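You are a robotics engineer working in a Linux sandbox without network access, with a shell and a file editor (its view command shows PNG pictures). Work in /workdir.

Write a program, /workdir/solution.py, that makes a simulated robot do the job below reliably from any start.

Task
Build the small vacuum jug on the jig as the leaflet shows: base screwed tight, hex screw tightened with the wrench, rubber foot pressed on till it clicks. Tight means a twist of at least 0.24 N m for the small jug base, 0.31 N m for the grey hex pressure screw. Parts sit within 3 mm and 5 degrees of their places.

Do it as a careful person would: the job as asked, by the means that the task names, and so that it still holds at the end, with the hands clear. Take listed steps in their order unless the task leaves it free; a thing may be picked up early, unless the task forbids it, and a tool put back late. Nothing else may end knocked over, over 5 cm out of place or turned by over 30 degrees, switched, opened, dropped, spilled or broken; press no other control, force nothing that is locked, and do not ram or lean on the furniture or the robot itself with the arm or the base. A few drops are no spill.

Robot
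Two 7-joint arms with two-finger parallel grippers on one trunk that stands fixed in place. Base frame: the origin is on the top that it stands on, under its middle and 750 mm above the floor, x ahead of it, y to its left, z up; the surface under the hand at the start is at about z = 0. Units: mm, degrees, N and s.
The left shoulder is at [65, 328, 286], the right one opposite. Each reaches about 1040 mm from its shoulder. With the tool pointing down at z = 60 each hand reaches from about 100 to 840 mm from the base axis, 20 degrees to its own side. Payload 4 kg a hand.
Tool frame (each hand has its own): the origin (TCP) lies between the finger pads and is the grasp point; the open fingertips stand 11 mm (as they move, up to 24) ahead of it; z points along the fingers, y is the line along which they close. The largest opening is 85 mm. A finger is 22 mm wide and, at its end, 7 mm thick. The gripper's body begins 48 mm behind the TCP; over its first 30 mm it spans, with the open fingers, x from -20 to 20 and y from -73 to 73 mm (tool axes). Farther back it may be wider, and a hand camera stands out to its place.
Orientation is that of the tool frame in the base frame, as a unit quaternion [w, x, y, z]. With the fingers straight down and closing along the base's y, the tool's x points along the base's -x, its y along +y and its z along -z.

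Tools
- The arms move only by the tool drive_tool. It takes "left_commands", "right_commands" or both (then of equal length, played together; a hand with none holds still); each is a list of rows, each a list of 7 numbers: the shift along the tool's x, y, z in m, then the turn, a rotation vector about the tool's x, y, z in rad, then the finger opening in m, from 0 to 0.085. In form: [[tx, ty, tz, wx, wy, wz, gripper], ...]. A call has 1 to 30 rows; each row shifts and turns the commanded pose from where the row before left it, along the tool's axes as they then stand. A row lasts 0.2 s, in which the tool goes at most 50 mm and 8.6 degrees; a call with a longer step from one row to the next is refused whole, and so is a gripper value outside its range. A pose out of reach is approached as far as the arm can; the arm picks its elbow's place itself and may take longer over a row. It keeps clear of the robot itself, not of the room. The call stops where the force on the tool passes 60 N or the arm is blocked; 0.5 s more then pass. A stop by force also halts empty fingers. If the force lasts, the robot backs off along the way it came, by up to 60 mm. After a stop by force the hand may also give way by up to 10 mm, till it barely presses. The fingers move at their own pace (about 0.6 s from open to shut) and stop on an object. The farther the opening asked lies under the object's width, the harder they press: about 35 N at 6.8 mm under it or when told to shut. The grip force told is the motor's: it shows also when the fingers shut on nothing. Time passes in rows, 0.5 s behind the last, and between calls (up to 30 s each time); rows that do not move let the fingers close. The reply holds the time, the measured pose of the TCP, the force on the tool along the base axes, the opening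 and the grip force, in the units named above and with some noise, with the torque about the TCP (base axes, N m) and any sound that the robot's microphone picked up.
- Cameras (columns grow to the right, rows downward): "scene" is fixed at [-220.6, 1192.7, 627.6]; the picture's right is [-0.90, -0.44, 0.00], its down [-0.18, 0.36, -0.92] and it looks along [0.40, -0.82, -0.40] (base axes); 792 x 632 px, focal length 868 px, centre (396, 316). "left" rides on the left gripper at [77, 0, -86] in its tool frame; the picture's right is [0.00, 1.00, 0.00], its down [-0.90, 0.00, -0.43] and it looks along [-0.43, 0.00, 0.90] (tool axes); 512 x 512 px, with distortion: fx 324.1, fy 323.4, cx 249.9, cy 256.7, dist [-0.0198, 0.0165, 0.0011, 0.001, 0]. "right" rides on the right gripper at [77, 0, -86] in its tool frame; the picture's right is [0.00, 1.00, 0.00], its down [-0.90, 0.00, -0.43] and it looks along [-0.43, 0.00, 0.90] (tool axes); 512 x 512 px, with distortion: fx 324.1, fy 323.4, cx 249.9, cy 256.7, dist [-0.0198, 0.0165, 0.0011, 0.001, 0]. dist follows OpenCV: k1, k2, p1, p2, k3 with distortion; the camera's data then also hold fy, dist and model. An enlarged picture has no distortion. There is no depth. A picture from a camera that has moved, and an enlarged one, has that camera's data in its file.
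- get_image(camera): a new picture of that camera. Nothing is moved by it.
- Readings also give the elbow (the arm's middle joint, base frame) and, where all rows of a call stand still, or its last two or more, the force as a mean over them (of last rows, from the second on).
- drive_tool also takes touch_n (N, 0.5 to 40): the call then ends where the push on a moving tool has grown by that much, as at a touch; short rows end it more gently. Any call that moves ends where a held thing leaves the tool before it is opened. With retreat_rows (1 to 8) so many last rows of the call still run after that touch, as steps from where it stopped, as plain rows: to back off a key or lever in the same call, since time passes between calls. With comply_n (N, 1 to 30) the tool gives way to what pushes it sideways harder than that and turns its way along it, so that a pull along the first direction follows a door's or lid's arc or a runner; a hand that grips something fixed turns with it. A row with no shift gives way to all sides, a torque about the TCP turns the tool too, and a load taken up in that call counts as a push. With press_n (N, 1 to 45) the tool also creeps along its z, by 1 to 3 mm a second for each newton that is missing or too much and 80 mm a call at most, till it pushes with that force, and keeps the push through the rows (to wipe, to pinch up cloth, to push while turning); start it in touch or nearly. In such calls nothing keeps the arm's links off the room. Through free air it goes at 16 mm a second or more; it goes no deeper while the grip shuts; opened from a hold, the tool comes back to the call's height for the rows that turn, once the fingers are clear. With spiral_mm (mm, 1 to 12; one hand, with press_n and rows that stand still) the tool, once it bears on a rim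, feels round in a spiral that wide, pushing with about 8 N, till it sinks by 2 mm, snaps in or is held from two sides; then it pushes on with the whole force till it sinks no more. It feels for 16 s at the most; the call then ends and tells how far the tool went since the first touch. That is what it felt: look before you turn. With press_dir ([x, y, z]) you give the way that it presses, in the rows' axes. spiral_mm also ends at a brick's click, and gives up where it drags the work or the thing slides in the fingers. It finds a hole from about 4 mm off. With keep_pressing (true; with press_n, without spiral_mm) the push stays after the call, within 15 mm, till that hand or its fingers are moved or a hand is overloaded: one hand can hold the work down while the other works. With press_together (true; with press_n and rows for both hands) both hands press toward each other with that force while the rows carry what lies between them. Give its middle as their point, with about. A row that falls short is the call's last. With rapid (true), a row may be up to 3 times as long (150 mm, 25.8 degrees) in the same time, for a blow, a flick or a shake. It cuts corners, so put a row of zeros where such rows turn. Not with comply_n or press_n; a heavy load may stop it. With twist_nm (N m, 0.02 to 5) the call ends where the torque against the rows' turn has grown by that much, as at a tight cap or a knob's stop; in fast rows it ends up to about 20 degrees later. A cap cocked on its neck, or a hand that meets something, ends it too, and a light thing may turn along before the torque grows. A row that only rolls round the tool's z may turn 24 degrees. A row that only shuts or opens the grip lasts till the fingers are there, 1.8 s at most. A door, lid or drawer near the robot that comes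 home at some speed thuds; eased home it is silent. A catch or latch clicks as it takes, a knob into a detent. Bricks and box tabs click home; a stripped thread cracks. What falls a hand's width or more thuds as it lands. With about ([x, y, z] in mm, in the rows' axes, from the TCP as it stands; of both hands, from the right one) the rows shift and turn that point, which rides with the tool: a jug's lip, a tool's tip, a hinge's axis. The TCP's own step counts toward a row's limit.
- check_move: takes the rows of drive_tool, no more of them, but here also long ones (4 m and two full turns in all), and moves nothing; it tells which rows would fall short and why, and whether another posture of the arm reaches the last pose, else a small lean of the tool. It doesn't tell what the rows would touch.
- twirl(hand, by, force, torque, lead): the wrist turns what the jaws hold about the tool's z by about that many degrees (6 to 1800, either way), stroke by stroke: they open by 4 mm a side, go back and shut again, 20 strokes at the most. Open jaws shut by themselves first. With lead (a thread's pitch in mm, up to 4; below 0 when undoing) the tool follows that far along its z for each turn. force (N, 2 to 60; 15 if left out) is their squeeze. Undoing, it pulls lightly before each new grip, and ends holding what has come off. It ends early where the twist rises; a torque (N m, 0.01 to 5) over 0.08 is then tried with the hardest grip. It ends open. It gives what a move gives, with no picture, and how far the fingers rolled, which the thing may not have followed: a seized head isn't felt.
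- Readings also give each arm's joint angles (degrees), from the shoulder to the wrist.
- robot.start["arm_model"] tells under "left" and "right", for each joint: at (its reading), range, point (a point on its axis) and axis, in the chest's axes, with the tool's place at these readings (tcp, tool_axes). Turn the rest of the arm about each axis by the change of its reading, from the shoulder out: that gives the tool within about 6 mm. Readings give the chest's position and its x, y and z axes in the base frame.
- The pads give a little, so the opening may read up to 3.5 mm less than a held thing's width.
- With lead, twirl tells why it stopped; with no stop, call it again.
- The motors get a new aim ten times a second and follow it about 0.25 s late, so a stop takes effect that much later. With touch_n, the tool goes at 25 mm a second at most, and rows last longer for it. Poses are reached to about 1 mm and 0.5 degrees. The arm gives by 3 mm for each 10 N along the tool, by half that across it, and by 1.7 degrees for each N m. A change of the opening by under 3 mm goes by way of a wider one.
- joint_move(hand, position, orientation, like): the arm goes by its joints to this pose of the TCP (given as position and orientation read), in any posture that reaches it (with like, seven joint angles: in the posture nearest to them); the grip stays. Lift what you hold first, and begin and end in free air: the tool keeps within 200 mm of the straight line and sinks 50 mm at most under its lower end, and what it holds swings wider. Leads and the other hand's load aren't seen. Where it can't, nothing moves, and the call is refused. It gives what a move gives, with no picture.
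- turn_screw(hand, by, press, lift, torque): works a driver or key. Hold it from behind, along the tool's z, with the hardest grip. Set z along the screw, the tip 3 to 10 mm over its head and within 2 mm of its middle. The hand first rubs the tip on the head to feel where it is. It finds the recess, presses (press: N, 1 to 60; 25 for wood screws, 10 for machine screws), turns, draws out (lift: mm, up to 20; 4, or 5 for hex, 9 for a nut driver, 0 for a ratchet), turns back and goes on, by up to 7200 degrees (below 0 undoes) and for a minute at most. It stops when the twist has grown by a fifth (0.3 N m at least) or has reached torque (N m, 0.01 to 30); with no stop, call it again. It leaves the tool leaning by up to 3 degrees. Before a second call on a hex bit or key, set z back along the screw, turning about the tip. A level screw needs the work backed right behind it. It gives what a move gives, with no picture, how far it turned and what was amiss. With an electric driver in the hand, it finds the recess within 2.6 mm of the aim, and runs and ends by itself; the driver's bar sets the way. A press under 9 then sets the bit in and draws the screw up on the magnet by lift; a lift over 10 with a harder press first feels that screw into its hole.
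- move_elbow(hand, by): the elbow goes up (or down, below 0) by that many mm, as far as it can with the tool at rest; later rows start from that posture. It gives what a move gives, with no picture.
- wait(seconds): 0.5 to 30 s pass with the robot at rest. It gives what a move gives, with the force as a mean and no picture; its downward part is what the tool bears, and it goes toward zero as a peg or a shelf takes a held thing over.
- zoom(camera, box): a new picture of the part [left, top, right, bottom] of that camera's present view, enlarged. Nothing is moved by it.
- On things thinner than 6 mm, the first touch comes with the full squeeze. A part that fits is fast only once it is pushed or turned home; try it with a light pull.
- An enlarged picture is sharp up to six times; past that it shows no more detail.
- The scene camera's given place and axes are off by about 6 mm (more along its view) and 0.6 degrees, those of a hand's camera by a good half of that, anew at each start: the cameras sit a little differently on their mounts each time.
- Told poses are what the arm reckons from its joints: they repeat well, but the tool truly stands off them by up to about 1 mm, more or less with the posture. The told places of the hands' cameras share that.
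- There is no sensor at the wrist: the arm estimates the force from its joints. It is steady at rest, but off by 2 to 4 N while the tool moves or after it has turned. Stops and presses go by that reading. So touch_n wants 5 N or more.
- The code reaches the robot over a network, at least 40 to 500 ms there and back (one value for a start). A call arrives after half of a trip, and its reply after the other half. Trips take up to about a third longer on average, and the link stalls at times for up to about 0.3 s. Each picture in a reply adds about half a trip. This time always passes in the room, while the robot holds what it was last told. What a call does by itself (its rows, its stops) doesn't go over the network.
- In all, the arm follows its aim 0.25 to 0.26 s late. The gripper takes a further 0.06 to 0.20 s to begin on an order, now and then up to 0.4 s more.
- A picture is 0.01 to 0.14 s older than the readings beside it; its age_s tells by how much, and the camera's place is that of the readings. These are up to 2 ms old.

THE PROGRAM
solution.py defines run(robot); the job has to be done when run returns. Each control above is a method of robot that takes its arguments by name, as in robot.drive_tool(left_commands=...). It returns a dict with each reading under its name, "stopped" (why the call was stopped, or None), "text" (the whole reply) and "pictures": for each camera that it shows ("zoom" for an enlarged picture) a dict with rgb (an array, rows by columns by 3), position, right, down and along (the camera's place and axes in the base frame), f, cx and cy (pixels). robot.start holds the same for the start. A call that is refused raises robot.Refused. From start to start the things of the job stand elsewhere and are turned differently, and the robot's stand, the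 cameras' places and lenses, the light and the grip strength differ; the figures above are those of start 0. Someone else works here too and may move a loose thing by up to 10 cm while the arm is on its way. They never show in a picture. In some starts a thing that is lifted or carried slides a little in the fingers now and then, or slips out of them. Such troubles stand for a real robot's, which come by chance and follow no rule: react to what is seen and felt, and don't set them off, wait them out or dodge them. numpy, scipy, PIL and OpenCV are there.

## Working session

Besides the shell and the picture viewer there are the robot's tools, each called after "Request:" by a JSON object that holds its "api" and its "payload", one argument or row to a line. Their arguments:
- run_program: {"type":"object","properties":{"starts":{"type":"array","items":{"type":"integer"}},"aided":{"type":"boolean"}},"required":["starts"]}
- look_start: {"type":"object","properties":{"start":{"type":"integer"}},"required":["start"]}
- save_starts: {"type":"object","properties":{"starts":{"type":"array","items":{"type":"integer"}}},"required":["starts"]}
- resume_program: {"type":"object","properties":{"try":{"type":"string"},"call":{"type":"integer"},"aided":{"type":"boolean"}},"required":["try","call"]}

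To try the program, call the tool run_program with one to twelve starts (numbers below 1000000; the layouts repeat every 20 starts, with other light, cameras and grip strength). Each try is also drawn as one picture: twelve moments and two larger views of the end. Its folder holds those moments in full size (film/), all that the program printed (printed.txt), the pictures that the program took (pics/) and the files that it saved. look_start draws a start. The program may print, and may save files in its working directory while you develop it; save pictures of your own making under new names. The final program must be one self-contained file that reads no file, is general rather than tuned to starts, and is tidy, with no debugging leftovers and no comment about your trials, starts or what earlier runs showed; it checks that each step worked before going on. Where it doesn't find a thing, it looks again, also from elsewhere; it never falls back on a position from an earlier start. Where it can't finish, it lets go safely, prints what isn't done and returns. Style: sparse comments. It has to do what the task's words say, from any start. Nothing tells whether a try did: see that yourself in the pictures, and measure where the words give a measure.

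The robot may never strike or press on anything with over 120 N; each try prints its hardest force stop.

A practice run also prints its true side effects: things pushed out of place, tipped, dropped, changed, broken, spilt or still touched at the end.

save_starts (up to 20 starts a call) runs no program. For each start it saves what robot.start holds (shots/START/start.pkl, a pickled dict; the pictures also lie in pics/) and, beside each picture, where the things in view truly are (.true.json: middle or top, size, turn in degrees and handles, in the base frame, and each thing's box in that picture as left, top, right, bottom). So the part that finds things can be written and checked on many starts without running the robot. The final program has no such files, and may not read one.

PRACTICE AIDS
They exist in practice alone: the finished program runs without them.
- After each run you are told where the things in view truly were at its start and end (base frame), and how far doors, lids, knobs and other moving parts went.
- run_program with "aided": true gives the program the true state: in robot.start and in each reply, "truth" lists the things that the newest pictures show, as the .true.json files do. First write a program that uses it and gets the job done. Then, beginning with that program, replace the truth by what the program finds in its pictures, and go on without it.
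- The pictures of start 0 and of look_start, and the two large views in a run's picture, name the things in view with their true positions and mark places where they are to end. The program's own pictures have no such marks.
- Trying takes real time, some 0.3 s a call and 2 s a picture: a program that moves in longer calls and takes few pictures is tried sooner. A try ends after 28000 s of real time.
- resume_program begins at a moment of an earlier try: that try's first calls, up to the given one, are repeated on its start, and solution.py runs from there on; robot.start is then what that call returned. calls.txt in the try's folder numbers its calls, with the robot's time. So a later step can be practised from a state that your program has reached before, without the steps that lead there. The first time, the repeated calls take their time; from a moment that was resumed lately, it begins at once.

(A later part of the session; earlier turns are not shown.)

```bash
cd /workdir; mkdir -p v; cat > mont.py <<'E'
import sys,cv2,numpy as np
def mont(files,out,cols,w=None):
    ims=[cv2.imread(f) if isinstance(f,str) else f for f in files]
    if w: ims=[cv2.resize(i,(w,int(i.shape[0]*w/i.shape[1])),interpolation=cv2.INTER_AREA if w<i.shape[1] else cv2.INTER_CUBIC) for i in ims]
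    H=max(i.shape[0] for i in ims);W=max(i.shape[1] for i in ims)
    rows=(len(ims)+cols-1)//cols
    M=np.zeros((rows*H,cols*W,3),np.uint8)
    for k,i in enumerate(ims):
        r,c=divmod(k,cols);M[r*H:r*H+i.shape[0],c*W:c*W+i.shape[1]]=i
        t=files[k][-28:] if isinstance(files[k],str) else str(k)
        cv2.putText(M,t,(c*W+3,r*H+14),0,0.45,(0,255,255),1)
    cv2.imwrite(out,M)
if __name__=='__main__':
    mont(sys.argv[4:],sys.argv[1],int(sys.argv[2]),int(sys.argv[3]))
E
python3 mont.py v/a.png 3 660 shots/{1,2,3,4,5,6}/pics/000_scene.png
python3 - <<'E'
import json,pickle
for s in range(20):
    d=pickle.load(open(f'shots/{s}/start.pkl','rb'))
    print(s,d['left_position'],d['right_position'],d.get('chest position',d.get('chest_position')),d['pictures']['scene']['position'])
    seen={}
    for c in ['scene','left','right']:
        t=json.load(open(f'shots/{s}/pics/000_{c}.true.json'))
        for o in (t if isinstance(t,list) else t.get('things')):
            seen.setdefault(o['name'],[o,''])[1]+=c[0]
    for n,(o,c) in sorted(seen.items()):
        print('   ',n,c,{k:v for k,v in o.items() if k not in('name','box')})
E
```

```text
0 [408.2, 359.1, 326.4] [375.7, -16.3, 338.3] [0.0, -0.3, 285.9] [-220.6 1192.7  627.6]
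    bench socket wrench slr {'centre': [448.0, -107.0, 36.0], 'size': [200.0, 43.0, 72.0], 'yaw': -91.0, 'tilt': 0, 'foot_top_z': [0.0, 72.0], 'handles': [[448.0, -107.0, 65.0]]}
    grey hex pressure screw slr {'centre': [272.0, -88.0, 11.0], 'size': [31.0, 27.0, 22.0], 'yaw': 160.0, 'tilt': 0, 'foot_top_z': [0.0, 22.0]}
    grey rubber foot slr {'centre': [398.0, -298.0, 11.0], 'size': [58.0, 58.0, 22.0], 'yaw': -42.0, 'tilt': 0, 'foot_top_z': [0.0, 22.0]}
    leaflet slr {'centre': [593.0, 79.0, 133.0], 'size': [420.0, 193.0, 265.0], 'yaw': -89.0, 'tilt': 0, 'foot_top_z': [0.0, 265.0]}
    red rubber cushion slr {'centre': [485.0, 370.0, 7.0], 'size': [43.0, 43.0, 15.0], 'yaw': 145.0, 'tilt': 0, 'foot_top_z': [0.0, 15.0]}
    small glass liner slr {'centre': [378.0, 275.0, 29.0], 'size': [57.0, 57.0, 132.0], 'yaw': -174.0, 'tilt': 90, 'foot_top_z': [-9.0, 67.0]}
    small jug base slr {'centre': [294.0, -4.0, 38.0], 'size': [72.0, 72.0, 75.0], 'yaw': -98.0, 'tilt': 0, 'foot_top_z': [0.0, 75.0], 'handles': [[294.0, -4.0, 65.0]]}
    small jug shell slr {'centre': [295.0, 240.0, 53.0], 'size': [101.0, 72.0, 106.0], 'yaw': 17.0, 'tilt': 0, 'foot_top_z': [0.0, 106.0], 'handles': [[250.0, 227.0, 40.0]]}
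    small seal ring slr {'centre': [385.0, 486.0, 37.0], 'size': [43.0, 43.0, 6.0], 'yaw': -90.0, 'tilt': 0, 'foot_top_z': [34.0, 40.0]}
1 [419.5, 187.5, 343.9] [432.4, -156.0, 329.1] [0.1, 0.2, 285.9] [ -18.3 -883.   563.7]
    bench socket wrench slr {'centre': [401.0, -274.0, 36.0], 'size': [200.0, 43.0, 72.0], 'yaw': -119.0, 'tilt': 0, 'foot_top_z': [0.0, 72.0], 'handles': [[401.0, -274.0, 65.0]]}
    grey hex pressure screw slr {'centre': [299.0, -450.0, 11.0], 'size': [31.0, 27.0, 22.0], 'yaw': 169.0, 'tilt': 0, 'foot_top_z': [0.0, 22.0]}
    grey rubber foot slr {'centre': [170.0, -334.0, 11.0], 'size': [58.0, 58.0, 22.0], 'yaw': 17.0, 'tilt': 0, 'foot_top_z': [0.0, 22.0]}
    leaflet slr {'centre': [609.0, -134.0, 133.0], 'size': [420.0, 193.0, 265.0], 'yaw': -87.0, 'tilt': 0, 'foot_top_z': [0.0, 265.0]}
    red rubber cushion slr {'centre': [291.0, 266.0, 7.0], 'size': [43.0, 43.0, 15.0], 'yaw': 124.0, 'tilt': 0, 'foot_top_z': [0.0, 15.0]}
    small glass liner slr {'centre': [498.0, 293.0, 66.0], 'size': [57.0, 57.0, 132.0], 'yaw': 16.0, 'tilt': 0, 'foot_top_z': [0.0, 132.0]}
    small jug base slr {'centre': [181.0, -60.0, 38.0], 'size': [72.0, 72.0, 75.0], 'yaw': 53.0, 'tilt': 0, 'foot_top_z': [0.0, 75.0], 'handles': [[181.0, -60.0, 65.0]]}
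    small jug shell slr {'centre': [379.0, 82.0, 53.0], 'size': [101.0, 72.0, 106.0], 'yaw': 41.0, 'tilt': 0, 'foot_top_z': [0.0, 106.0], 'handles': [[343.0, 51.0, 40.0]]}
    small seal ring slr {'centre': [385.0, 286.0, 37.0], 'size': [43.0, 43.0, 6.0], 'yaw': -90.0, 'tilt': 0, 'foot_top_z': [34.0, 40.0]}
2 [416.7, 192.4, 339.2] [366.6, -83.6, 331.4] [-0.0, 0.2, 285.7] [-127.3  933.9  405.2]
    bench socket wrench slr {'centre': [407.0, -263.0, 36.0], 'size': [200.0, 43.0, 72.0], 'yaw': -70.0, 'tilt': 0, 'foot_top_z': [0.0, 72.0], 'handles': [[407.0, -263.0, 65.0]]}
    grey hex pressure screw slr {'centre': [393.0, -67.0, 11.0], 'size': [31.0, 27.0, 22.0], 'yaw': 4.0, 'tilt': 0, 'foot_top_z': [0.0, 22.0]}
    grey rubber foot slr {'centre': [142.0, -252.0, 11.0], 'size': [58.0, 58.0, 22.0], 'yaw': -100.0, 'tilt': 0, 'foot_top_z': [0.0, 22.0]}
    leaflet slr {'centre': [563.0, 112.0, 133.0], 'size': [420.0, 193.0, 265.0], 'yaw': -96.0, 'tilt': 0, 'foot_top_z': [0.0, 265.0]}
    red rubber cushion slr {'centre': [487.0, 422.0, 7.0], 'size': [43.0, 43.0, 15.0], 'yaw': -5.0, 'tilt': 0, 'foot_top_z': [0.0, 15.0]}
    small glass liner slr {'centre': [273.0, 329.0, 66.0], 'size': [57.0, 57.0, 132.0], 'yaw': 13.0, 'tilt': 0, 'foot_top_z': [0.0, 132.0]}
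    small jug base slr {'centre': [307.0, -104.0, 38.0], 'size': [72.0, 72.0, 75.0], 'yaw': -171.0, 'tilt': 0, 'foot_top_z': [0.0, 75.0], 'handles': [[307.0, -104.0, 65.0]]}
    small jug shell slr {'centre': [235.0, 137.0, 53.0], 'size': [101.0, 72.0, 106.0], 'yaw': 23.0, 'tilt': 0, 'foot_top_z': [0.0, 106.0], 'handles': [[192.0, 118.0, 40.0]]}
    small seal ring slr {'centre': [385.0, 386.0, 37.0], 'size': [43.0, 43.0, 6.0], 'yaw': -90.0, 'tilt': 0, 'foot_top_z': [34.0, 40.0]}
3 [323.9, 191.2, 388.9] [366.3, -85.7, 402.9] [-0.1, 0.0, 285.9] [  60.3 -815.2  416. ]
    bench socket wrench slr {'centre': [369.0, -277.0, 36.0], 'size': [200.0, 43.0, 72.0], 'yaw': -108.0, 'tilt': 0, 'foot_top_z': [0.0, 72.0], 'handles': [[369.0, -277.0, 65.0]]}
    grey hex pressure screw slr {'centre': [235.0, -334.0, 11.0], 'size': [31.0, 27.0, 22.0], 'yaw': -90.0, 'tilt': 0, 'foot_top_z': [0.0, 22.0]}
    grey rubber foot slr {'centre': [137.0, -214.0, 11.0], 'size': [58.0, 58.0, 22.0], 'yaw': -34.0, 'tilt': 0, 'foot_top_z': [0.0, 22.0]}
    leaflet slr {'centre': [553.0, -28.0, 133.0], 'size': [420.0, 193.0, 265.0], 'yaw': -91.0, 'tilt': 0, 'foot_top_z': [0.0, 265.0]}
    red rubber cushion slr {'centre': [272.0, 121.0, 7.0], 'size': [43.0, 43.0, 15.0], 'yaw': -142.0, 'tilt': 0, 'foot_top_z': [0.0, 15.0]}
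    small glass liner slr {'centre': [211.0, 210.0, 66.0], 'size': [57.0, 57.0, 132.0], 'yaw': 41.0, 'tilt': 0, 'foot_top_z': [0.0, 132.0]}
    small jug base slr {'centre': [162.0, -69.0, 38.0], 'size': [72.0, 72.0, 75.0], 'yaw': 111.0, 'tilt': 0, 'foot_top_z': [0.0, 75.0], 'handles': [[162.0, -69.0, 65.0]]}
    small jug shell slr {'centre': [253.0, 355.0, 53.0], 'size': [101.0, 72.0, 106.0], 'yaw': -90.0, 'tilt': 0, 'foot_top_z': [0.0, 106.0], 'handles': [[253.0, 401.0, 40.0]]}
    small seal ring slr {'centre': [385.0, 286.0, 37.0], 'size': [43.0, 43.0, 6.0], 'yaw': -90.0, 'tilt': 0, 'foot_top_z': [34.0, 40.0]}
4 [459.1, -18.5, 407.8] [425.5, -338.2, 316.6] [0.0, -0.1, 285.7] [-519.8  556.4  533. ]
    bench socket wrench slr {'centre': [241.0, -231.0, 36.0], 'size': [200.0, 43.0, 72.0], 'yaw': -83.0, 'tilt': 0, 'foot_top_z': [0.0, 72.0], 'handles': [[241.0, -231.0, 65.0]]}
    box of rubber feet slr {'centre': [595.0, -470.0, 35.0], 'size': [160.0, 110.0, 70.0], 'yaw': -94.0, 'tilt': 0, 'foot_top_z': [0.0, 70.0]}
    grey hex pressure screw slr {'centre': [163.0, -271.0, 11.0], 'size': [31.0, 27.0, 22.0], 'yaw': -172.0, 'tilt': 0, 'foot_top_z': [0.0, 22.0]}
    grey rubber foot slr {'centre': [332.0, -464.0, 11.0], 'size': [58.0, 58.0, 22.0], 'yaw': -140.0, 'tilt': 0, 'foot_top_z': [0.0, 22.0]}
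    leaflet slr {'centre': [569.0, -10.0, 133.0], 'size': [420.0, 193.0, 265.0], 'yaw': -90.0, 'tilt': 0, 'foot_top_z': [0.0, 265.0]}
    red rubber cushion slr {'centre': [338.0, 151.0, 7.0], 'size': [43.0, 43.0, 15.0], 'yaw': -83.0, 'tilt': 0, 'foot_top_z': [0.0, 15.0]}
    small glass liner slr {'centre': [366.0, -168.0, 66.0], 'size': [57.0, 57.0, 132.0], 'yaw': -135.0, 'tilt': 0, 'foot_top_z': [0.0, 132.0]}
    small jug base slr {'centre': [128.0, 2.0, 38.0], 'size': [72.0, 72.0, 75.0], 'yaw': 41.0, 'tilt': 0, 'foot_top_z': [0.0, 75.0], 'handles': [[128.0, 2.0, 65.0]]}
    small jug shell slr {'centre': [69.0, 197.0, 53.0], 'size': [101.0, 72.0, 106.0], 'yaw': 111.0, 'tilt': 0, 'foot_top_z': [0.0, 106.0], 'handles': [[86.0, 153.0, 40.0]]}
    small seal ring slr {'centre': [335.0, 336.0, 37.0], 'size': [43.0, 43.0, 6.0], 'yaw': -90.0, 'tilt': 0, 'foot_top_z': [34.0, 40.0]}
5 [450.4, 92.5, 313.3] [322.7, -193.7, 399.3] [0.1, 0.0, 285.7] [-413.8  518.5  521.6]
    bench socket wrench slr {'centre': [334.0, -274.0, 36.0], 'size': [200.0, 43.0, 72.0], 'yaw': -98.0, 'tilt': 0, 'foot_top_z': [0.0, 72.0], 'handles': [[334.0, -274.0, 65.0]]}
    grey hex pressure screw slr {'centre': [198.0, -445.0, 11.0], 'size': [31.0, 27.0, 22.0], 'yaw': -151.0, 'tilt': 0, 'foot_top_z': [0.0, 22.0]}
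    grey rubber foot slr {'centre': [199.0, -86.0, 11.0], 'size': [58.0, 58.0, 22.0], 'yaw': -27.0, 'tilt': 0, 'foot_top_z': [0.0, 22.0]}
    leaflet slr {'centre': [566.0, -76.0, 133.0], 'size': [420.0, 193.0, 265.0], 'yaw': -85.0, 'tilt': 0, 'foot_top_z': [0.0, 265.0]}
    red rubber cushion slr {'centre': [217.0, 1.0, 7.0], 'size': [43.0, 43.0, 15.0], 'yaw': 174.0, 'tilt': 0, 'foot_top_z': [0.0, 15.0]}
    small glass liner slr {'centre': [358.0, 112.0, 66.0], 'size': [57.0, 57.0, 132.0], 'yaw': 72.0, 'tilt': 0, 'foot_top_z': [0.0, 132.0]}
    small jug base slr {'centre': [201.0, -240.0, 38.0], 'size': [72.0, 72.0, 75.0], 'yaw': 109.0, 'tilt': 0, 'foot_top_z': [0.0, 75.0], 'handles': [[201.0, -240.0, 65.0]]}
    small jug shell slr {'centre': [152.0, 97.0, 53.0], 'size': [101.0, 72.0, 106.0], 'yaw': 150.0, 'tilt': 0, 'foot_top_z': [0.0, 106.0], 'handles': [[192.0, 74.0, 40.0]]}
    small seal ring slr {'centre': [385.0, 286.0, 37.0], 'size': [43.0, 43.0, 6.0], 'yaw': -90.0, 'tilt': 0, 'foot_top_z': [34.0, 40.0]}
6 [539.6, 64.4, 322.2] [458.2, -473.9, 360.4] [0.0, -0.1, 285.9] [163.7 797.5 500.2]
    bench socket wrench slr {'centre': [442.0, -311.0, 36.0], 'size': [200.0, 43.0, 72.0], 'yaw': -108.0, 'tilt': 0, 'foot_top_z': [0.0, 72.0], 'handles': [[442.0, -311.0, 65.0]]}
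    box of rubber feet slr {'centre': [645.0, -520.0, 35.0], 'size': [160.0, 110.0, 70.0], 'yaw': -94.0, 'tilt': 0, 'foot_top_z': [0.0, 70.0]}
    grey hex pressure screw slr {'centre': [318.0, -204.0, 11.0], 'size': [31.0, 27.0, 22.0], 'yaw': -98.0, 'tilt': 0, 'foot_top_z': [0.0, 22.0]}
    grey rubber foot slr {'centre': [274.0, -429.0, 11.0], 'size': [58.0, 58.0, 22.0], 'yaw': -151.0, 'tilt': 0, 'foot_top_z': [0.0, 22.0]}
    leaflet slr {'centre': [596.0, 43.0, 133.0], 'size': [420.0, 193.0, 265.0], 'yaw': -95.0, 'tilt': 0, 'foot_top_z': [0.0, 265.0]}
    red rubber cushion slr {'centre': [207.0, 82.0, 7.0], 'size': [43.0, 43.0, 15.0], 'yaw': -155.0, 'tilt': 0, 'foot_top_z': [0.0, 15.0]}
    small glass liner slr {'centre': [139.0, 192.0, 66.0], 'size': [57.0, 57.0, 132.0], 'yaw': 174.0, 'tilt': 0, 'foot_top_z': [0.0, 132.0]}
    small jug base slr {'centre': [320.0, -310.0, 38.0], 'size': [72.0, 72.0, 75.0], 'yaw': -109.0, 'tilt': 0, 'foot_top_z': [0.0, 75.0], 'handles': [[320.0, -310.0, 65.0]]}
    small jug shell slr {'centre': [382.0, 119.0, 53.0], 'size': [101.0, 72.0, 106.0], 'yaw': 134.0, 'tilt': 0, 'foot_top_z': [0.0, 106.0], 'handles': [[414.0, 85.0, 40.0]]}
    small seal ring slr {'centre': [385.0, 286.0, 37.0], 'size': [43.0, 43.0, 6.0], 'yaw': -90.0, 'tilt': 0, 'foot_top_z': [34.0, 40.0]}
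7 [441.5, 128.0, 333.7] [422.8, -179.8, 382.9] [0.1, 0.1, 285.8] [ 81.7 830.  525.2]
    bench socket wrench slr {'centre': [408.0, -245.0, 36.0], 'size': [200.0, 43.0, 72.0], 'yaw': -79.0, 'tilt': 0, 'foot_top_z': [0.0, 72.0], 'handles': [[408.0, -245.0, 65.0]]}
    grey hex pressure screw slr {'centre': [243.0, -4.0, 11.0], 'size': [31.0, 27.0, 22.0], 'yaw': -93.0, 'tilt': 0, 'foot_top_z': [0.0, 22.0]}
    grey rubber foot slr {'centre': [242.0, -286.0, 11.0], 'size': [58.0, 58.0, 22.0], 'yaw': -64.0, 'tilt': 0, 'foot_top_z': [0.0, 22.0]}
    leaflet slr {'centre': [615.0, 47.0, 133.0], 'size': [420.0, 193.0, 265.0], 'yaw': -90.0, 'tilt': 0, 'foot_top_z': [0.0, 265.0]}
    red rubber cushion slr {'centre': [196.0, 150.0, 7.0], 'size': [43.0, 43.0, 15.0], 'yaw': -81.0, 'tilt': 0, 'foot_top_z': [0.0, 15.0]}
    small glass liner slr {'centre': [444.0, 71.0, 66.0], 'size': [57.0, 57.0, 132.0], 'yaw': 47.0, 'tilt': 0, 'foot_top_z': [0.0, 132.0]}
    small jug base slr {'centre': [234.0, -144.0, 38.0], 'size': [72.0, 72.0, 75.0], 'yaw': -139.0, 'tilt': 0, 'foot_top_z': [0.0, 75.0], 'handles': [[234.0, -144.0, 65.0]]}
    small jug shell slr {'centre': [343.0, 201.0, 53.0], 'size': [101.0, 72.0, 106.0], 'yaw': 121.0, 'tilt': 0, 'foot_top_z': [0.0, 106.0], 'handles': [[367.0, 161.0, 40.0]]}
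    small seal ring slr {'centre': [385.0, 386.0, 37.0], 'size': [43.0, 43.0, 6.0], 'yaw': -90.0, 'tilt': 0, 'foot_top_z': [34.0, 40.0]}
8 [438.4, 140.1, 324.0] [335.9, -169.2, 400.7] [-0.1, -0.0, 285.9] [ -835.3 -1087.4  1109.8]
    bench socket wrench slr {'centre': [446.0, -321.0, 36.0], 'size': [200.0, 43.0, 72.0], 'yaw': -96.0, 'tilt': 0, 'foot_top_z': [0.0, 72.0], 'handles': [[446.0, -321.0, 65.0]]}
    grey hex pressure screw slr {'centre': [291.0, -339.0, 11.0], 'size': [31.0, 27.0, 22.0], 'yaw': -25.0, 'tilt': 0, 'foot_top_z': [0.0, 22.0]}
    grey rubber foot slr {'centre': [299.0, -487.0, 11.0], 'size': [58.0, 58.0, 22.0], 'yaw': 104.0, 'tilt': 0, 'foot_top_z': [0.0, 22.0]}
    leaflet slr {'centre': [594.0, 1.0, 133.0], 'size': [420.0, 193.0, 265.0], 'yaw': -90.0, 'tilt': 0, 'foot_top_z': [0.0, 265.0]}
    red rubber cushion slr {'centre': [293.0, 106.0, 7.0], 'size': [43.0, 43.0, 15.0], 'yaw': -144.0, 'tilt': 0, 'foot_top_z': [0.0, 15.0]}
    small glass liner slr {'centre': [122.0, 234.0, 66.0], 'size': [57.0, 57.0, 132.0], 'yaw': 30.0, 'tilt': 0, 'foot_top_z': [0.0, 132.0]}
    small jug base slr {'centre': [432.0, -67.0, 38.0], 'size': [72.0, 72.0, 75.0], 'yaw': 121.0, 'tilt': 0, 'foot_top_z': [0.0, 75.0], 'handles': [[432.0, -67.0, 65.0]]}
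    small jug shell slr {'centre': [495.0, 329.0, 53.0], 'size': [101.0, 72.0, 106.0], 'yaw': -63.0, 'tilt': 0, 'foot_top_z': [0.0, 106.0], 'handles': [[474.0, 371.0, 40.0]]}
    small seal ring slr {'centre': [385.0, 286.0, 37.0], 'size': [43.0, 43.0, 6.0], 'yaw': -90.0, 'tilt': 0, 'foot_top_z': [34.0, 40.0]}
9 [504.4, 433.0, 339.1] [376.0, -2.1, 387.6] [-0.0, -0.0, 285.8] [ -15.8  -72.6 1111.5]
    bench socket wrench slr {'centre': [394.0, -117.0, 36.0], 'size': [200.0, 43.0, 72.0], 'yaw': -101.0, 'tilt': 0, 'foot_top_z': [0.0, 72.0], 'handles': [[394.0, -117.0, 65.0]]}
    box of cushions slr {'centre': [605.0, 560.0, 30.0], 'size': [130.0, 90.0, 60.0], 'yaw': -85.0, 'tilt': 0, 'foot_top_z': [0.0, 60.0]}
    grey hex pressure screw slr {'centre': [378.0, 40.0, 11.0], 'size': [31.0, 27.0, 22.0], 'yaw': 169.0, 'tilt': 0, 'foot_top_z': [0.0, 22.0]}
    grey rubber foot slr {'centre': [246.0, -278.0, 11.0], 'size': [58.0, 58.0, 22.0], 'yaw': -81.0, 'tilt': 0, 'foot_top_z': [0.0, 22.0]}
    leaflet slr {'centre': [561.0, 108.0, 133.0], 'size': [420.0, 193.0, 265.0], 'yaw': -90.0, 'tilt': 0, 'foot_top_z': [0.0, 265.0]}
    red rubber cushion slr {'centre': [394.0, 140.0, 7.0], 'size': [43.0, 43.0, 15.0], 'yaw': -52.0, 'tilt': 0, 'foot_top_z': [0.0, 15.0]}
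    small glass liner slr {'centre': [271.0, 273.0, 66.0], 'size': [57.0, 57.0, 132.0], 'yaw': 143.0, 'tilt': 0, 'foot_top_z': [0.0, 132.0]}
    small jug base slr {'centre': [137.0, 240.0, 38.0], 'size': [72.0, 72.0, 75.0], 'yaw': -94.0, 'tilt': 0, 'foot_top_z': [0.0, 75.0], 'handles': [[137.0, 240.0, 65.0]]}
    small jug shell slr {'centre': [182.0, 56.0, 53.0], 'size': [101.0, 72.0, 106.0], 'yaw': -112.0, 'tilt': 0, 'foot_top_z': [0.0, 106.0], 'handles': [[200.0, 99.0, 40.0]]}
    small seal ring slr {'centre': [335.0, 436.0, 37.0], 'size': [43.0, 43.0, 6.0], 'yaw': -90.0, 'tilt': 0, 'foot_top_z': [34.0, 40.0]}
10 [352.2, 134.0, 398.0] [405.8, -215.4, 399.2] [0.0, 0.0, 285.8] [-212.1 -855.4  394. ]
    bench socket wrench slr {'centre': [357.0, -343.0, 36.0], 'size': [200.0, 43.0, 72.0], 'yaw': -87.0, 'tilt': 0, 'foot_top_z': [0.0, 72.0], 'handles': [[357.0, -343.0, 65.0]]}
< truncated 64 characters >, 'size': [31.0, 27.0, 22.0], 'yaw': 68.0, 'tilt': 0, 'foot_top_z': [0.0, 22.0]}
    grey rubber foot slr {'centre': [186.0, -337.0, 11.0], 'size': [58.0, 58.0, 22.0], 'yaw': -72.0, 'tilt': 0, 'foot_top_z': [0.0, 22.0]}
    leaflet slr {'centre': [619.0, -60.0, 133.0], 'size': [420.0, 193.0, 265.0], 'yaw': -90.0, 'tilt': 0, 'foot_top_z': [0.0, 265.0]}
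    red rubber cushion slr {'centre': [221.0, 108.0, 7.0], 'size': [43.0, 43.0, 15.0], 'yaw': -96.0, 'tilt': 0, 'foot_top_z': [0.0, 15.0]}
    small glass liner slr {'centre': [498.0, 289.0, 66.0], 'size': [57.0, 57.0, 132.0], 'yaw': 91.0, 'tilt': 0, 'foot_top_z': [0.0, 132.0]}
    small jug base slr {'centre': [448.0, -120.0, 38.0], 'size': [72.0, 72.0, 75.0], 'yaw': 149.0, 'tilt': 0, 'foot_top_z': [0.0, 75.0], 'handles': [[448.0, -120.0, 65.0]]}
    small jug shell slr {'centre': [446.0, 32.0, 53.0], 'size': [101.0, 72.0, 106.0], 'yaw': -120.0, 'tilt': 0, 'foot_top_z': [0.0, 106.0], 'handles': [[470.0, 72.0, 40.0]]}
    small seal ring slr {'centre': [385.0, 286.0, 37.0], 'size': [43.0, 43.0, 6.0], 'yaw': -90.0, 'tilt': 0, 'foot_top_z': [34.0, 40.0]}
11 [480.2, 254.1, 305.2] [429.4, -165.2, 303.7] [0.2, 0.0, 285.8] [  62.5 -896.9  383.2]
    bench socket wrench slr {'centre': [398.0, -305.0, 36.0], 'size': [200.0, 43.0, 72.0], 'yaw': -100.0, 'tilt': 0, 'foot_top_z': [0.0, 72.0], 'handles': [[398.0, -305.0, 65.0]]}
    box of cushions slr {'centre': [655.0, 410.0, 30.0], 'size': [130.0, 90.0, 60.0], 'yaw': -85.0, 'tilt': 0, 'foot_top_z': [0.0, 60.0]}
    grey hex pressure screw slr {'centre': [194.0, -386.0, 11.0], 'size': [31.0, 27.0, 22.0], 'yaw': -156.0, 'tilt': 0, 'foot_top_z': [0.0, 22.0]}
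    grey rubber foot slr {'centre': [411.0, -123.0, 11.0], 'size': [58.0, 58.0, 22.0], 'yaw': 169.0, 'tilt': 0, 'foot_top_z': [0.0, 22.0]}
    leaflet slr {'centre': [586.0, -40.0, 133.0], 'size': [420.0, 193.0, 265.0], 'yaw': -84.0, 'tilt': 0, 'foot_top_z': [0.0, 265.0]}
    red rubber cushion slr {'centre': [361.0, 104.0, 7.0], 'size': [43.0, 43.0, 15.0], 'yaw': -105.0, 'tilt': 0, 'foot_top_z': [0.0, 15.0]}
    small glass liner slr {'centre': [456.0, 404.0, 66.0], 'size': [57.0, 57.0, 132.0], 'yaw': -34.0, 'tilt': 0, 'foot_top_z': [0.0, 132.0]}
    small jug base slr {'centre': [155.0, -143.0, 38.0], 'size': [72.0, 72.0, 75.0], 'yaw': 47.0, 'tilt': 0, 'foot_top_z': [0.0, 75.0], 'handles': [[155.0, -143.0, 65.0]]}
    small jug shell slr {'centre': [100.0, 107.0, 53.0], 'size': [101.0, 72.0, 106.0], 'yaw': -12.0, 'tilt': 0, 'foot_top_z': [0.0, 106.0], 'handles': [[54.0, 117.0, 40.0]]}
    small seal ring slr {'centre': [385.0, 286.0, 37.0], 'size': [43.0, 43.0, 6.0], 'yaw': -90.0, 'tilt': 0, 'foot_top_z': [34.0, 40.0]}
12 [358.2, 113.9, 366.7] [412.3, -203.4, 387.9] [0.1, -0.0, 285.9] [ -96.6 -808.1  459.5]
    bench socket wrench slr {'centre': [401.0, -297.0, 36.0], 'size': [200.0, 43.0, 72.0], 'yaw': -69.0, 'tilt': 0, 'foot_top_z': [0.0, 72.0], 'handles': [[401.0, -297.0, 65.0]]}
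    grey hex pressure screw slr {'centre': [431.0, -87.0, 11.0], 'size': [31.0, 27.0, 22.0], 'yaw': -21.0, 'tilt': 0, 'foot_top_z': [0.0, 22.0]}
    grey rubber foot slr {'centre': [184.0, -361.0, 11.0], 'size': [58.0, 58.0, 22.0], 'yaw': 117.0, 'tilt': 0, 'foot_top_z': [0.0, 22.0]}
    leaflet slr {'centre': [595.0, -34.0, 133.0], 'size': [420.0, 193.0, 265.0], 'yaw': -90.0, 'tilt': 0, 'foot_top_z': [0.0, 265.0]}
    red rubber cushion slr {'centre': [375.0, 71.0, 7.0], 'size': [43.0, 43.0, 15.0], 'yaw': -90.0, 'tilt': 0, 'foot_top_z': [0.0, 15.0]}
    small glass liner slr {'centre': [259.0, 386.0, 66.0], 'size': [57.0, 57.0, 132.0], 'yaw': -67.0, 'tilt': 0, 'foot_top_z': [0.0, 132.0]}
    small jug base slr {'centre': [208.0, -164.0, 38.0], 'size': [72.0, 72.0, 75.0], 'yaw': 158.0, 'tilt': 0, 'foot_top_z': [0.0, 75.0], 'handles': [[208.0, -164.0, 65.0]]}
    small jug shell slr {'centre': [120.0, 128.0, 53.0], 'size': [101.0, 72.0, 106.0], 'yaw': -157.0, 'tilt': 0, 'foot_top_z': [0.0, 106.0], 'handles': [[163.0, 147.0, 40.0]]}
    small seal ring slr {'centre': [385.0, 286.0, 37.0], 'size': [43.0, 43.0, 6.0], 'yaw': -90.0, 'tilt': 0, 'foot_top_z': [34.0, 40.0]}
13 [405.1, 216.6, 350.2] [433.5, -152.7, 301.0] [0.0, 0.1, 285.8] [-160.9 1126.4  710.2]
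    bench socket wrench slr {'centre': [412.0, -114.0, 36.0], 'size': [200.0, 43.0, 72.0], 'yaw': -111.0, 'tilt': 0, 'foot_top_z': [0.0, 72.0], 'handles': [[412.0, -114.0, 65.0]]}
    box of rubber feet slr {'centre': [645.0, -420.0, 35.0], 'size': [160.0, 110.0, 70.0], 'yaw': -94.0, 'tilt': 0, 'foot_top_z': [0.0, 70.0]}
    grey hex pressure screw slr {'centre': [364.0, -260.0, 11.0], 'size': [31.0, 27.0, 22.0], 'yaw': 87.0, 'tilt': 0, 'foot_top_z': [0.0, 22.0]}
    grey rubber foot slr {'centre': [161.0, -336.0, 11.0], 'size': [58.0, 58.0, 22.0], 'yaw': 120.0, 'tilt': 0, 'foot_top_z': [0.0, 22.0]}
    leaflet slr {'centre': [597.0, -12.0, 133.0], 'size': [420.0, 193.0, 265.0], 'yaw': -86.0, 'tilt': 0, 'foot_top_z': [0.0, 265.0]}
    red rubber cushion slr {'centre': [186.0, 83.0, 7.0], 'size': [43.0, 43.0, 15.0], 'yaw': -58.0, 'tilt': 0, 'foot_top_z': [0.0, 15.0]}
    small glass liner slr {'centre': [490.0, 288.0, 66.0], 'size': [57.0, 57.0, 132.0], 'yaw': 18.0, 'tilt': 0, 'foot_top_z': [0.0, 132.0]}
    small jug shell slr {'centre': [284.0, 225.0, 53.0], 'size': [101.0, 72.0, 106.0], 'yaw': -130.0, 'tilt': 0, 'foot_top_z': [0.0, 106.0], 'handles': [[314.0, 261.0, 40.0]]}
    small seal ring slr {'centre': [385.0, 386.0, 37.0], 'size': [43.0, 43.0, 6.0], 'yaw': -90.0, 'tilt': 0, 'foot_top_z': [34.0, 40.0]}
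14 [422.9, 181.1, 323.7] [429.6, -164.0, 334.8] [-0.1, -0.1, 285.7] [-265.8 1587.   639.4]
    bench socket wrench slr {'centre': [341.0, -89.0, 36.0], 'size': [200.0, 43.0, 72.0], 'yaw': -107.0, 'tilt': 0, 'foot_top_z': [0.0, 72.0], 'handles': [[341.0, -89.0, 65.0]]}
    box of rubber feet slr {'centre': [595.0, -370.0, 35.0], 'size': [160.0, 110.0, 70.0], 'yaw': -94.0, 'tilt': 0, 'foot_top_z': [0.0, 70.0]}
    grey rubber foot slr {'centre': [287.0, -323.0, 11.0], 'size': [58.0, 58.0, 22.0], 'yaw': 99.0, 'tilt': 0, 'foot_top_z': [0.0, 22.0]}
    leaflet slr {'centre': [555.0, 110.0, 133.0], 'size': [420.0, 193.0, 265.0], 'yaw': -91.0, 'tilt': 0, 'foot_top_z': [0.0, 265.0]}
    red rubber cushion slr {'centre': [174.0, 221.0, 7.0], 'size': [43.0, 43.0, 15.0], 'yaw': 153.0, 'tilt': 0, 'foot_top_z': [0.0, 15.0]}
    small glass liner slr {'centre': [186.0, 308.0, 66.0], 'size': [57.0, 57.0, 132.0], 'yaw': -149.0, 'tilt': 0, 'foot_top_z': [0.0, 132.0]}
    small jug base slr {'centre': [223.0, -162.0, 38.0], 'size': [72.0, 72.0, 75.0], 'yaw': -162.0, 'tilt': 0, 'foot_top_z': [0.0, 75.0], 'handles': [[223.0, -162.0, 65.0]]}
    small jug shell slr {'centre': [387.0, 94.0, 53.0], 'size': [101.0, 72.0, 106.0], 'yaw': 65.0, 'tilt': 0, 'foot_top_z': [0.0, 106.0], 'handles': [[367.0, 52.0, 40.0]]}
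    small seal ring slr {'centre': [335.0, 436.0, 37.0], 'size': [43.0, 43.0, 6.0], 'yaw': -90.0, 'tilt': 0, 'foot_top_z': [34.0, 40.0]}
15 [459.7, 10.3, 382.1] [419.6, -345.9, 331.7] [0.0, -0.1, 285.7] [  68.8 -902.   427.2]
    bench socket wrench slr {'centre': [470.0, -186.0, 36.0], 'size': [200.0, 43.0, 72.0], 'yaw': -85.0, 'tilt': 0, 'foot_top_z': [0.0, 72.0], 'handles': [[470.0, -186.0, 65.0]]}
    box of rubber feet slr {'centre': [645.0, -520.0, 35.0], 'size': [160.0, 110.0, 70.0], 'yaw': -94.0, 'tilt': 0, 'foot_top_z': [0.0, 70.0]}
    grey hex pressure screw slr {'centre': [289.0, -178.0, 11.0], 'size': [31.0, 27.0, 22.0], 'yaw': -13.0, 'tilt': 0, 'foot_top_z': [0.0, 22.0]}
    grey rubber foot slr {'centre': [225.0, -267.0, 11.0], 'size': [58.0, 58.0, 22.0], 'yaw': -9.0, 'tilt': 0, 'foot_top_z': [0.0, 22.0]}
    leaflet slr {'centre': [619.0, -60.0, 133.0], 'size': [420.0, 193.0, 265.0], 'yaw': -90.0, 'tilt': 0, 'foot_top_z': [0.0, 265.0]}
    red rubber cushion slr {'centre': [507.0, 209.0, 7.0], 'size': [43.0, 43.0, 15.0], 'yaw': -171.0, 'tilt': 0, 'foot_top_z': [0.0, 15.0]}
    small glass liner slr {'centre': [136.0, 218.0, 66.0], 'size': [57.0, 57.0, 132.0], 'yaw': 100.0, 'tilt': 0, 'foot_top_z': [0.0, 132.0]}
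    small jug base slr {'centre': [193.0, -364.0, 38.0], 'size': [72.0, 72.0, 75.0], 'yaw': -25.0, 'tilt': 0, 'foot_top_z': [0.0, 75.0], 'handles': [[193.0, -364.0, 65.0]]}
    small jug shell slr {'centre': [414.0, 43.0, 53.0], 'size': [101.0, 72.0, 106.0], 'yaw': -129.0, 'tilt': 0, 'foot_top_z': [0.0, 106.0], 'handles': [[444.0, 80.0, 40.0]]}
    small seal ring slr {'centre': [385.0, 286.0, 37.0], 'size': [43.0, 43.0, 6.0], 'yaw': -90.0, 'tilt': 0, 'foot_top_z': [34.0, 40.0]}
16 [424.9, 175.8, 335.9] [342.4, -155.4, 405.9] [-0.2, 0.1, 285.8] [ -137.5 -1062.8   637.1]
    bench socket wrench slr {'centre': [299.0, -311.0, 36.0], 'size': [200.0, 43.0, 72.0], 'yaw': -75.0, 'tilt': 0, 'foot_top_z': [0.0, 72.0], 'handles': [[299.0, -311.0, 65.0]]}
    box of cushions slr {'centre': [655.0, 410.0, 30.0], 'size': [130.0, 90.0, 60.0], 'yaw': -85.0, 'tilt': 0, 'foot_top_z': [0.0, 60.0]}
    grey hex pressure screw slr {'centre': [450.0, -46.0, 11.0], 'size': [31.0, 27.0, 22.0], 'yaw': 115.0, 'tilt': 0, 'foot_top_z': [0.0, 22.0]}
    grey rubber foot slr {'centre': [414.0, -219.0, 11.0], 'size': [58.0, 58.0, 22.0], 'yaw': 69.0, 'tilt': 0, 'foot_top_z': [0.0, 22.0]}
    leaflet slr {'centre': [595.0, -55.0, 133.0], 'size': [420.0, 193.0, 265.0], 'yaw': -92.0, 'tilt': 0, 'foot_top_z': [0.0, 265.0]}
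    red rubber cushion slr {'centre': [431.0, 88.0, 7.0], 'size': [43.0, 43.0, 15.0], 'yaw': -49.0, 'tilt': 0, 'foot_top_z': [0.0, 15.0]}
    small glass liner slr {'centre': [236.0, 269.0, 66.0], 'size': [57.0, 57.0, 132.0], 'yaw': -144.0, 'tilt': 0, 'foot_top_z': [0.0, 132.0]}
    small jug base slr {'centre': [158.0, -235.0, 38.0], 'size': [72.0, 72.0, 75.0], 'yaw': -96.0, 'tilt': 0, 'foot_top_z': [0.0, 75.0], 'handles': [[158.0, -235.0, 65.0]]}
    small jug shell slr {'centre': [266.0, 101.0, 53.0], 'size': [101.0, 72.0, 106.0], 'yaw': -39.0, 'tilt': 0, 'foot_top_z': [0.0, 106.0], 'handles': [[230.0, 131.0, 40.0]]}
    small seal ring slr {'centre': [385.0, 286.0, 37.0], 'size': [43.0, 43.0, 6.0], 'yaw': -90.0, 'tilt': 0, 'foot_top_z': [34.0, 40.0]}
17 [445.5, 441.3, 324.3] [453.8, -74.6, 393.6] [0.0, -0.2, 286.0] [-405.6  828.   592.5]
    bench socket wrench slr {'centre': [406.0, 6.0, 36.0], 'size': [200.0, 43.0, 72.0], 'yaw': -92.0, 'tilt': 0, 'foot_top_z': [0.0, 72.0], 'handles': [[406.0, 6.0, 65.0]]}
    box of cushions slr {'centre': [605.0, 660.0, 30.0], 'size': [130.0, 90.0, 60.0], 'yaw': -85.0, 'tilt': 0, 'foot_top_z': [0.0, 60.0]}
    box of rubber feet slr {'centre': [595.0, -270.0, 35.0], 'size': [160.0, 110.0, 70.0], 'yaw': -94.0, 'tilt': 0, 'foot_top_z': [0.0, 70.0]}
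    grey hex pressure screw slr {'centre': [98.0, 41.0, 11.0], 'size': [31.0, 27.0, 22.0], 'yaw': 88.0, 'tilt': 0, 'foot_top_z': [0.0, 22.0]}
    grey rubber foot slr {'centre': [336.0, -216.0, 11.0], 'size': [58.0, 58.0, 22.0], 'yaw': -43.0, 'tilt': 0, 'foot_top_z': [0.0, 22.0]}
    leaflet slr {'centre': [558.0, 238.0, 133.0], 'size': [420.0, 193.0, 265.0], 'yaw': -90.0, 'tilt': 0, 'foot_top_z': [0.0, 265.0]}
    red rubber cushion slr {'centre': [199.0, 418.0, 7.0], 'size': [43.0, 43.0, 15.0], 'yaw': 48.0, 'tilt': 0, 'foot_top_z': [0.0, 15.0]}
    small glass liner slr {'centre': [297.0, 352.0, 66.0], 'size': [57.0, 57.0, 132.0], 'yaw': -177.0, 'tilt': 0, 'foot_top_z': [0.0, 132.0]}
    small jug base slr {'centre': [84.0, -163.0, 38.0], 'size': [72.0, 72.0, 75.0], 'yaw': 14.0, 'tilt': 0, 'foot_top_z': [0.0, 75.0], 'handles': [[84.0, -163.0, 65.0]]}
    small jug shell slr {'centre': [81.0, 208.0, 53.0], 'size': [101.0, 72.0, 106.0], 'yaw': -115.0, 'tilt': 0, 'foot_top_z': [0.0, 106.0], 'handles': [[101.0, 250.0, 40.0]]}
    small seal ring slr {'centre': [335.0, 536.0, 37.0], 'size': [43.0, 43.0, 6.0], 'yaw': -90.0, 'tilt': 0, 'foot_top_z': [34.0, 40.0]}
18 [487.7, 424.3, 315.3] [375.1, -28.9, 406.5] [-0.1, -0.2, 285.9] [-456.4 -611.3  427.1]
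    bench socket wrench slr {'centre': [354.0, -123.0, 36.0], 'size': [200.0, 43.0, 72.0], 'yaw': -72.0, 'tilt': 0, 'foot_top_z': [0.0, 72.0], 'handles': [[354.0, -123.0, 65.0]]}
    box of cushions slr {'centre': [555.0, 610.0, 30.0], 'size': [130.0, 90.0, 60.0], 'yaw': -85.0, 'tilt': 0, 'foot_top_z': [0.0, 60.0]}
    grey hex pressure screw slr {'centre': [19.0, -84.0, 11.0], 'size': [31.0, 27.0, 22.0], 'yaw': -160.0, 'tilt': 0, 'foot_top_z': [0.0, 22.0]}
    grey rubber foot slr {'centre': [321.0, -328.0, 11.0], 'size': [58.0, 58.0, 22.0], 'yaw': -28.0, 'tilt': 0, 'foot_top_z': [0.0, 22.0]}
    leaflet slr {'centre': [519.0, 140.0, 133.0], 'size': [420.0, 193.0, 265.0], 'yaw': -90.0, 'tilt': 0, 'foot_top_z': [0.0, 265.0]}
    small glass liner slr {'centre': [187.0, 286.0, 66.0], 'size': [57.0, 57.0, 132.0], 'yaw': -157.0, 'tilt': 0, 'foot_top_z': [0.0, 132.0]}
    small jug base slr {'centre': [118.0, 4.0, 38.0], 'size': [72.0, 72.0, 75.0], 'yaw': 171.0, 'tilt': 0, 'foot_top_z': [0.0, 75.0], 'handles': [[118.0, 4.0, 65.0]]}
    small jug shell slr {'centre': [321.0, 221.0, 53.0], 'size': [101.0, 72.0, 106.0], 'yaw': -140.0, 'tilt': 0, 'foot_top_z': [0.0, 106.0], 'handles': [[357.0, 251.0, 40.0]]}
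19 [391.2, 241.2, 306.4] [448.5, -101.9, 316.9] [-0.0, -0.1, 286.0] [-1112.1  1742.8   663.9]
    bench socket wrench slr {'centre': [384.0, -253.0, 36.0], 'size': [200.0, 43.0, 72.0], 'yaw': -98.0, 'tilt': 0, 'foot_top_z': [0.0, 72.0], 'handles': [[384.0, -253.0, 65.0]]}
    box of cushions slr {'centre': [605.0, 460.0, 30.0], 'size': [130.0, 90.0, 60.0], 'yaw': -85.0, 'tilt': 0, 'foot_top_z': [0.0, 60.0]}
    grey hex pressure screw slr {'centre': [368.0, -34.0, 11.0], 'size': [31.0, 27.0, 22.0], 'yaw': 175.0, 'tilt': 0, 'foot_top_z': [0.0, 22.0]}
    grey rubber foot slr {'centre': [254.0, -246.0, 11.0], 'size': [58.0, 58.0, 22.0], 'yaw': 117.0, 'tilt': 0, 'foot_top_z': [0.0, 22.0]}
    leaflet slr {'centre': [559.0, -48.0, 133.0], 'size': [420.0, 193.0, 265.0], 'yaw': -93.0, 'tilt': 0, 'foot_top_z': [0.0, 265.0]}
    red rubber cushion slr {'centre': [249.0, 408.0, 7.0], 'size': [43.0, 43.0, 15.0], 'yaw': -111.0, 'tilt': 0, 'foot_top_z': [0.0, 15.0]}
    small glass liner slr {'centre': [67.0, 201.0, 66.0], 'size': [57.0, 57.0, 132.0], 'yaw': -100.0, 'tilt': 0, 'foot_top_z': [0.0, 132.0]}
    small jug base slr {'centre': [122.0, 76.0, 38.0], 'size': [72.0, 72.0, 75.0], 'yaw': 174.0, 'tilt': 0, 'foot_top_z': [0.0, 75.0], 'handles': [[122.0, 76.0, 65.0]]}
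    small jug shell slr {'centre': [339.0, 152.0, 53.0], 'size': [101.0, 72.0, 106.0], 'yaw': 105.0, 'tilt': 0, 'foot_top_z': [0.0, 106.0], 'handles': [[351.0, 106.0, 40.0]]}
    small seal ring slr {'centre': [335.0, 336.0, 37.0], 'size': [43.0, 43.0, 6.0], 'yaw': -90.0, 'tilt': 0, 'foot_top_z': [34.0, 40.0]}
```

View /workdir/v/a.png

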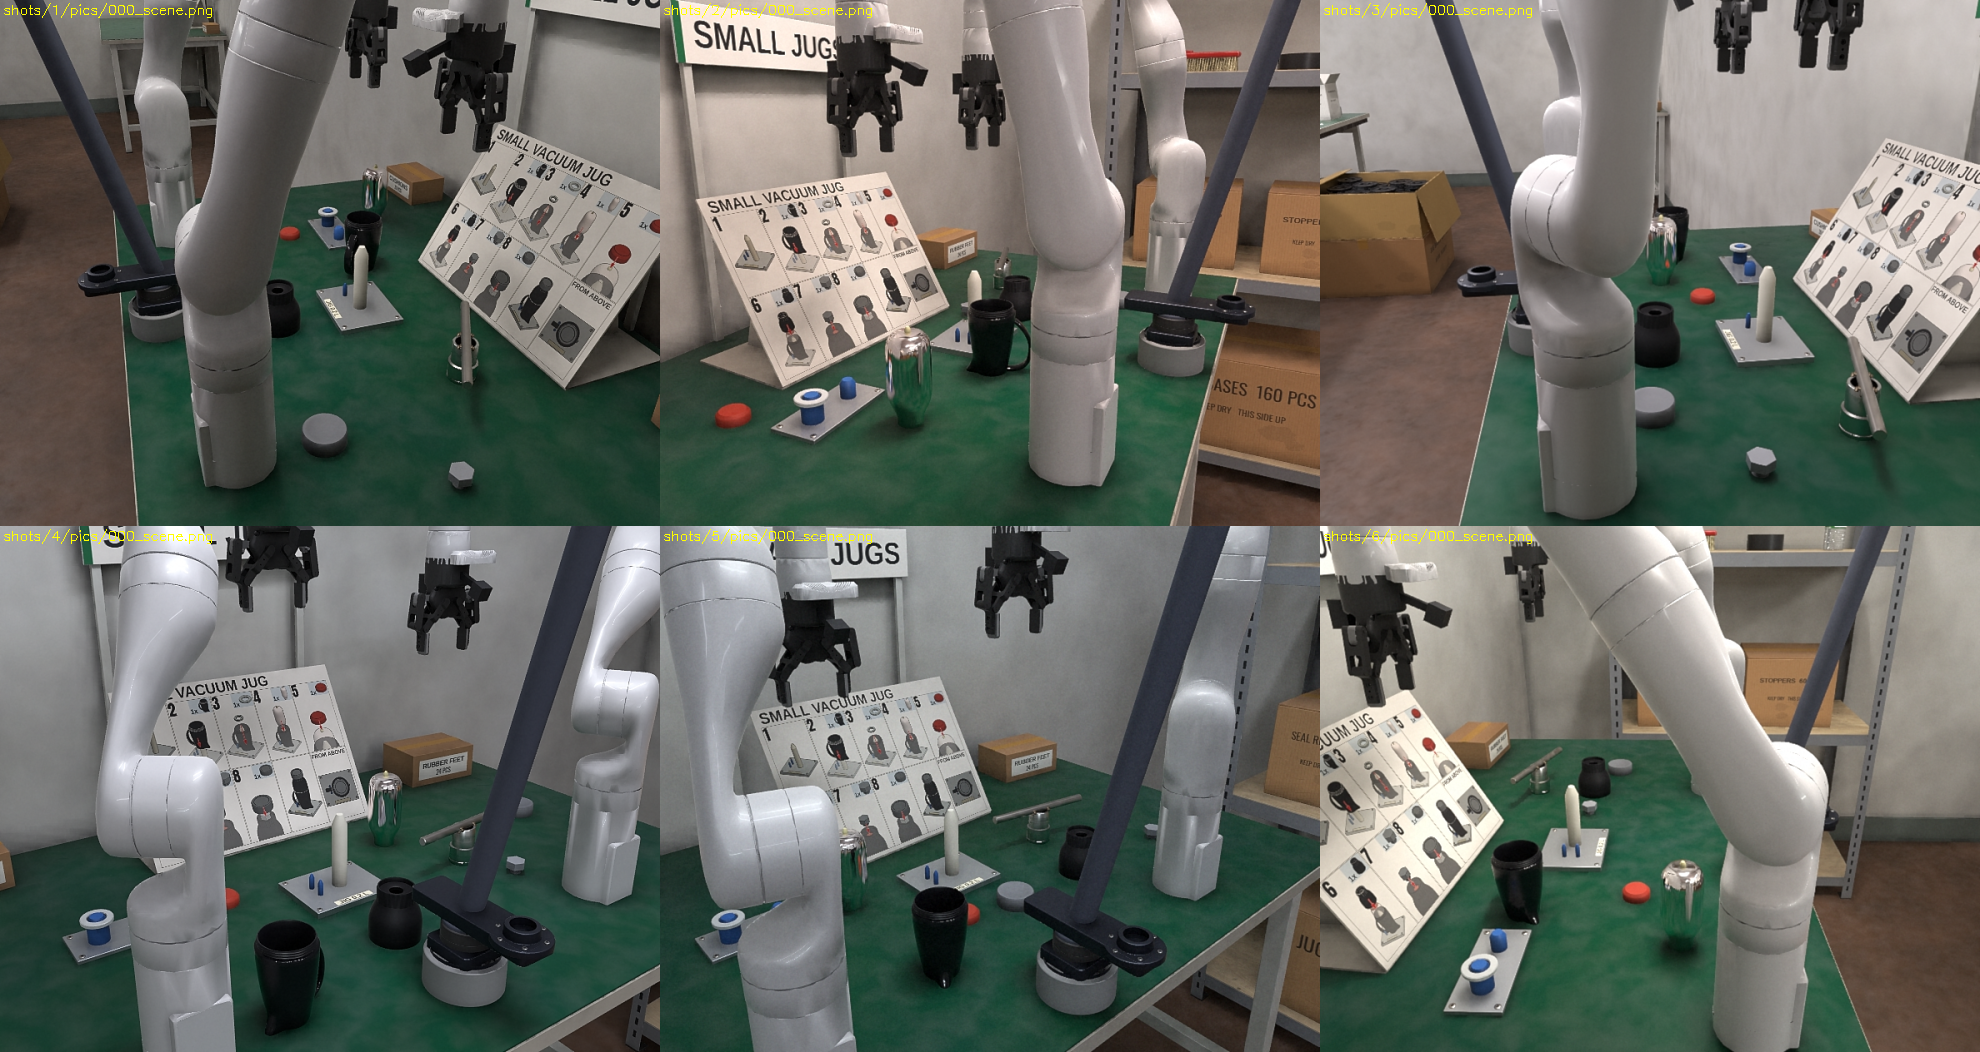

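```bash
cd /workdir; cat > solution.py <<'E'
import numpy as np, cv2
def run(robot):
    def z(cam,box,name):
        r=robot.zoom(camera=cam,box=box)
        p=r['pictures']['zoom']
        print(name,{k:(v if k!='rgb' else v.shape) for k,v in p.items()})
        cv2.imwrite(name+'.png',p['rgb'][::-1,::-1,::-1] if cam!='scene' else p['rgb'][:,:,::-1])
        return r
    r=robot.drive_tool(right_commands=[[0,0.02,0,0,-0.05,0,0.085]]*5)
    print(r['text'],r['pictures'].keys())
    r=robot.get_image(camera='right')
    print(r['text'])
    z('right',[0,0,512,512],'all')
    for i,x in enumerate([40,180,320]):
        for j,y in enumerate([140,260]):
            z('right',[x,y,x+160,y+160],f'z{i}{j}')
E
```

```text
(no output)
```

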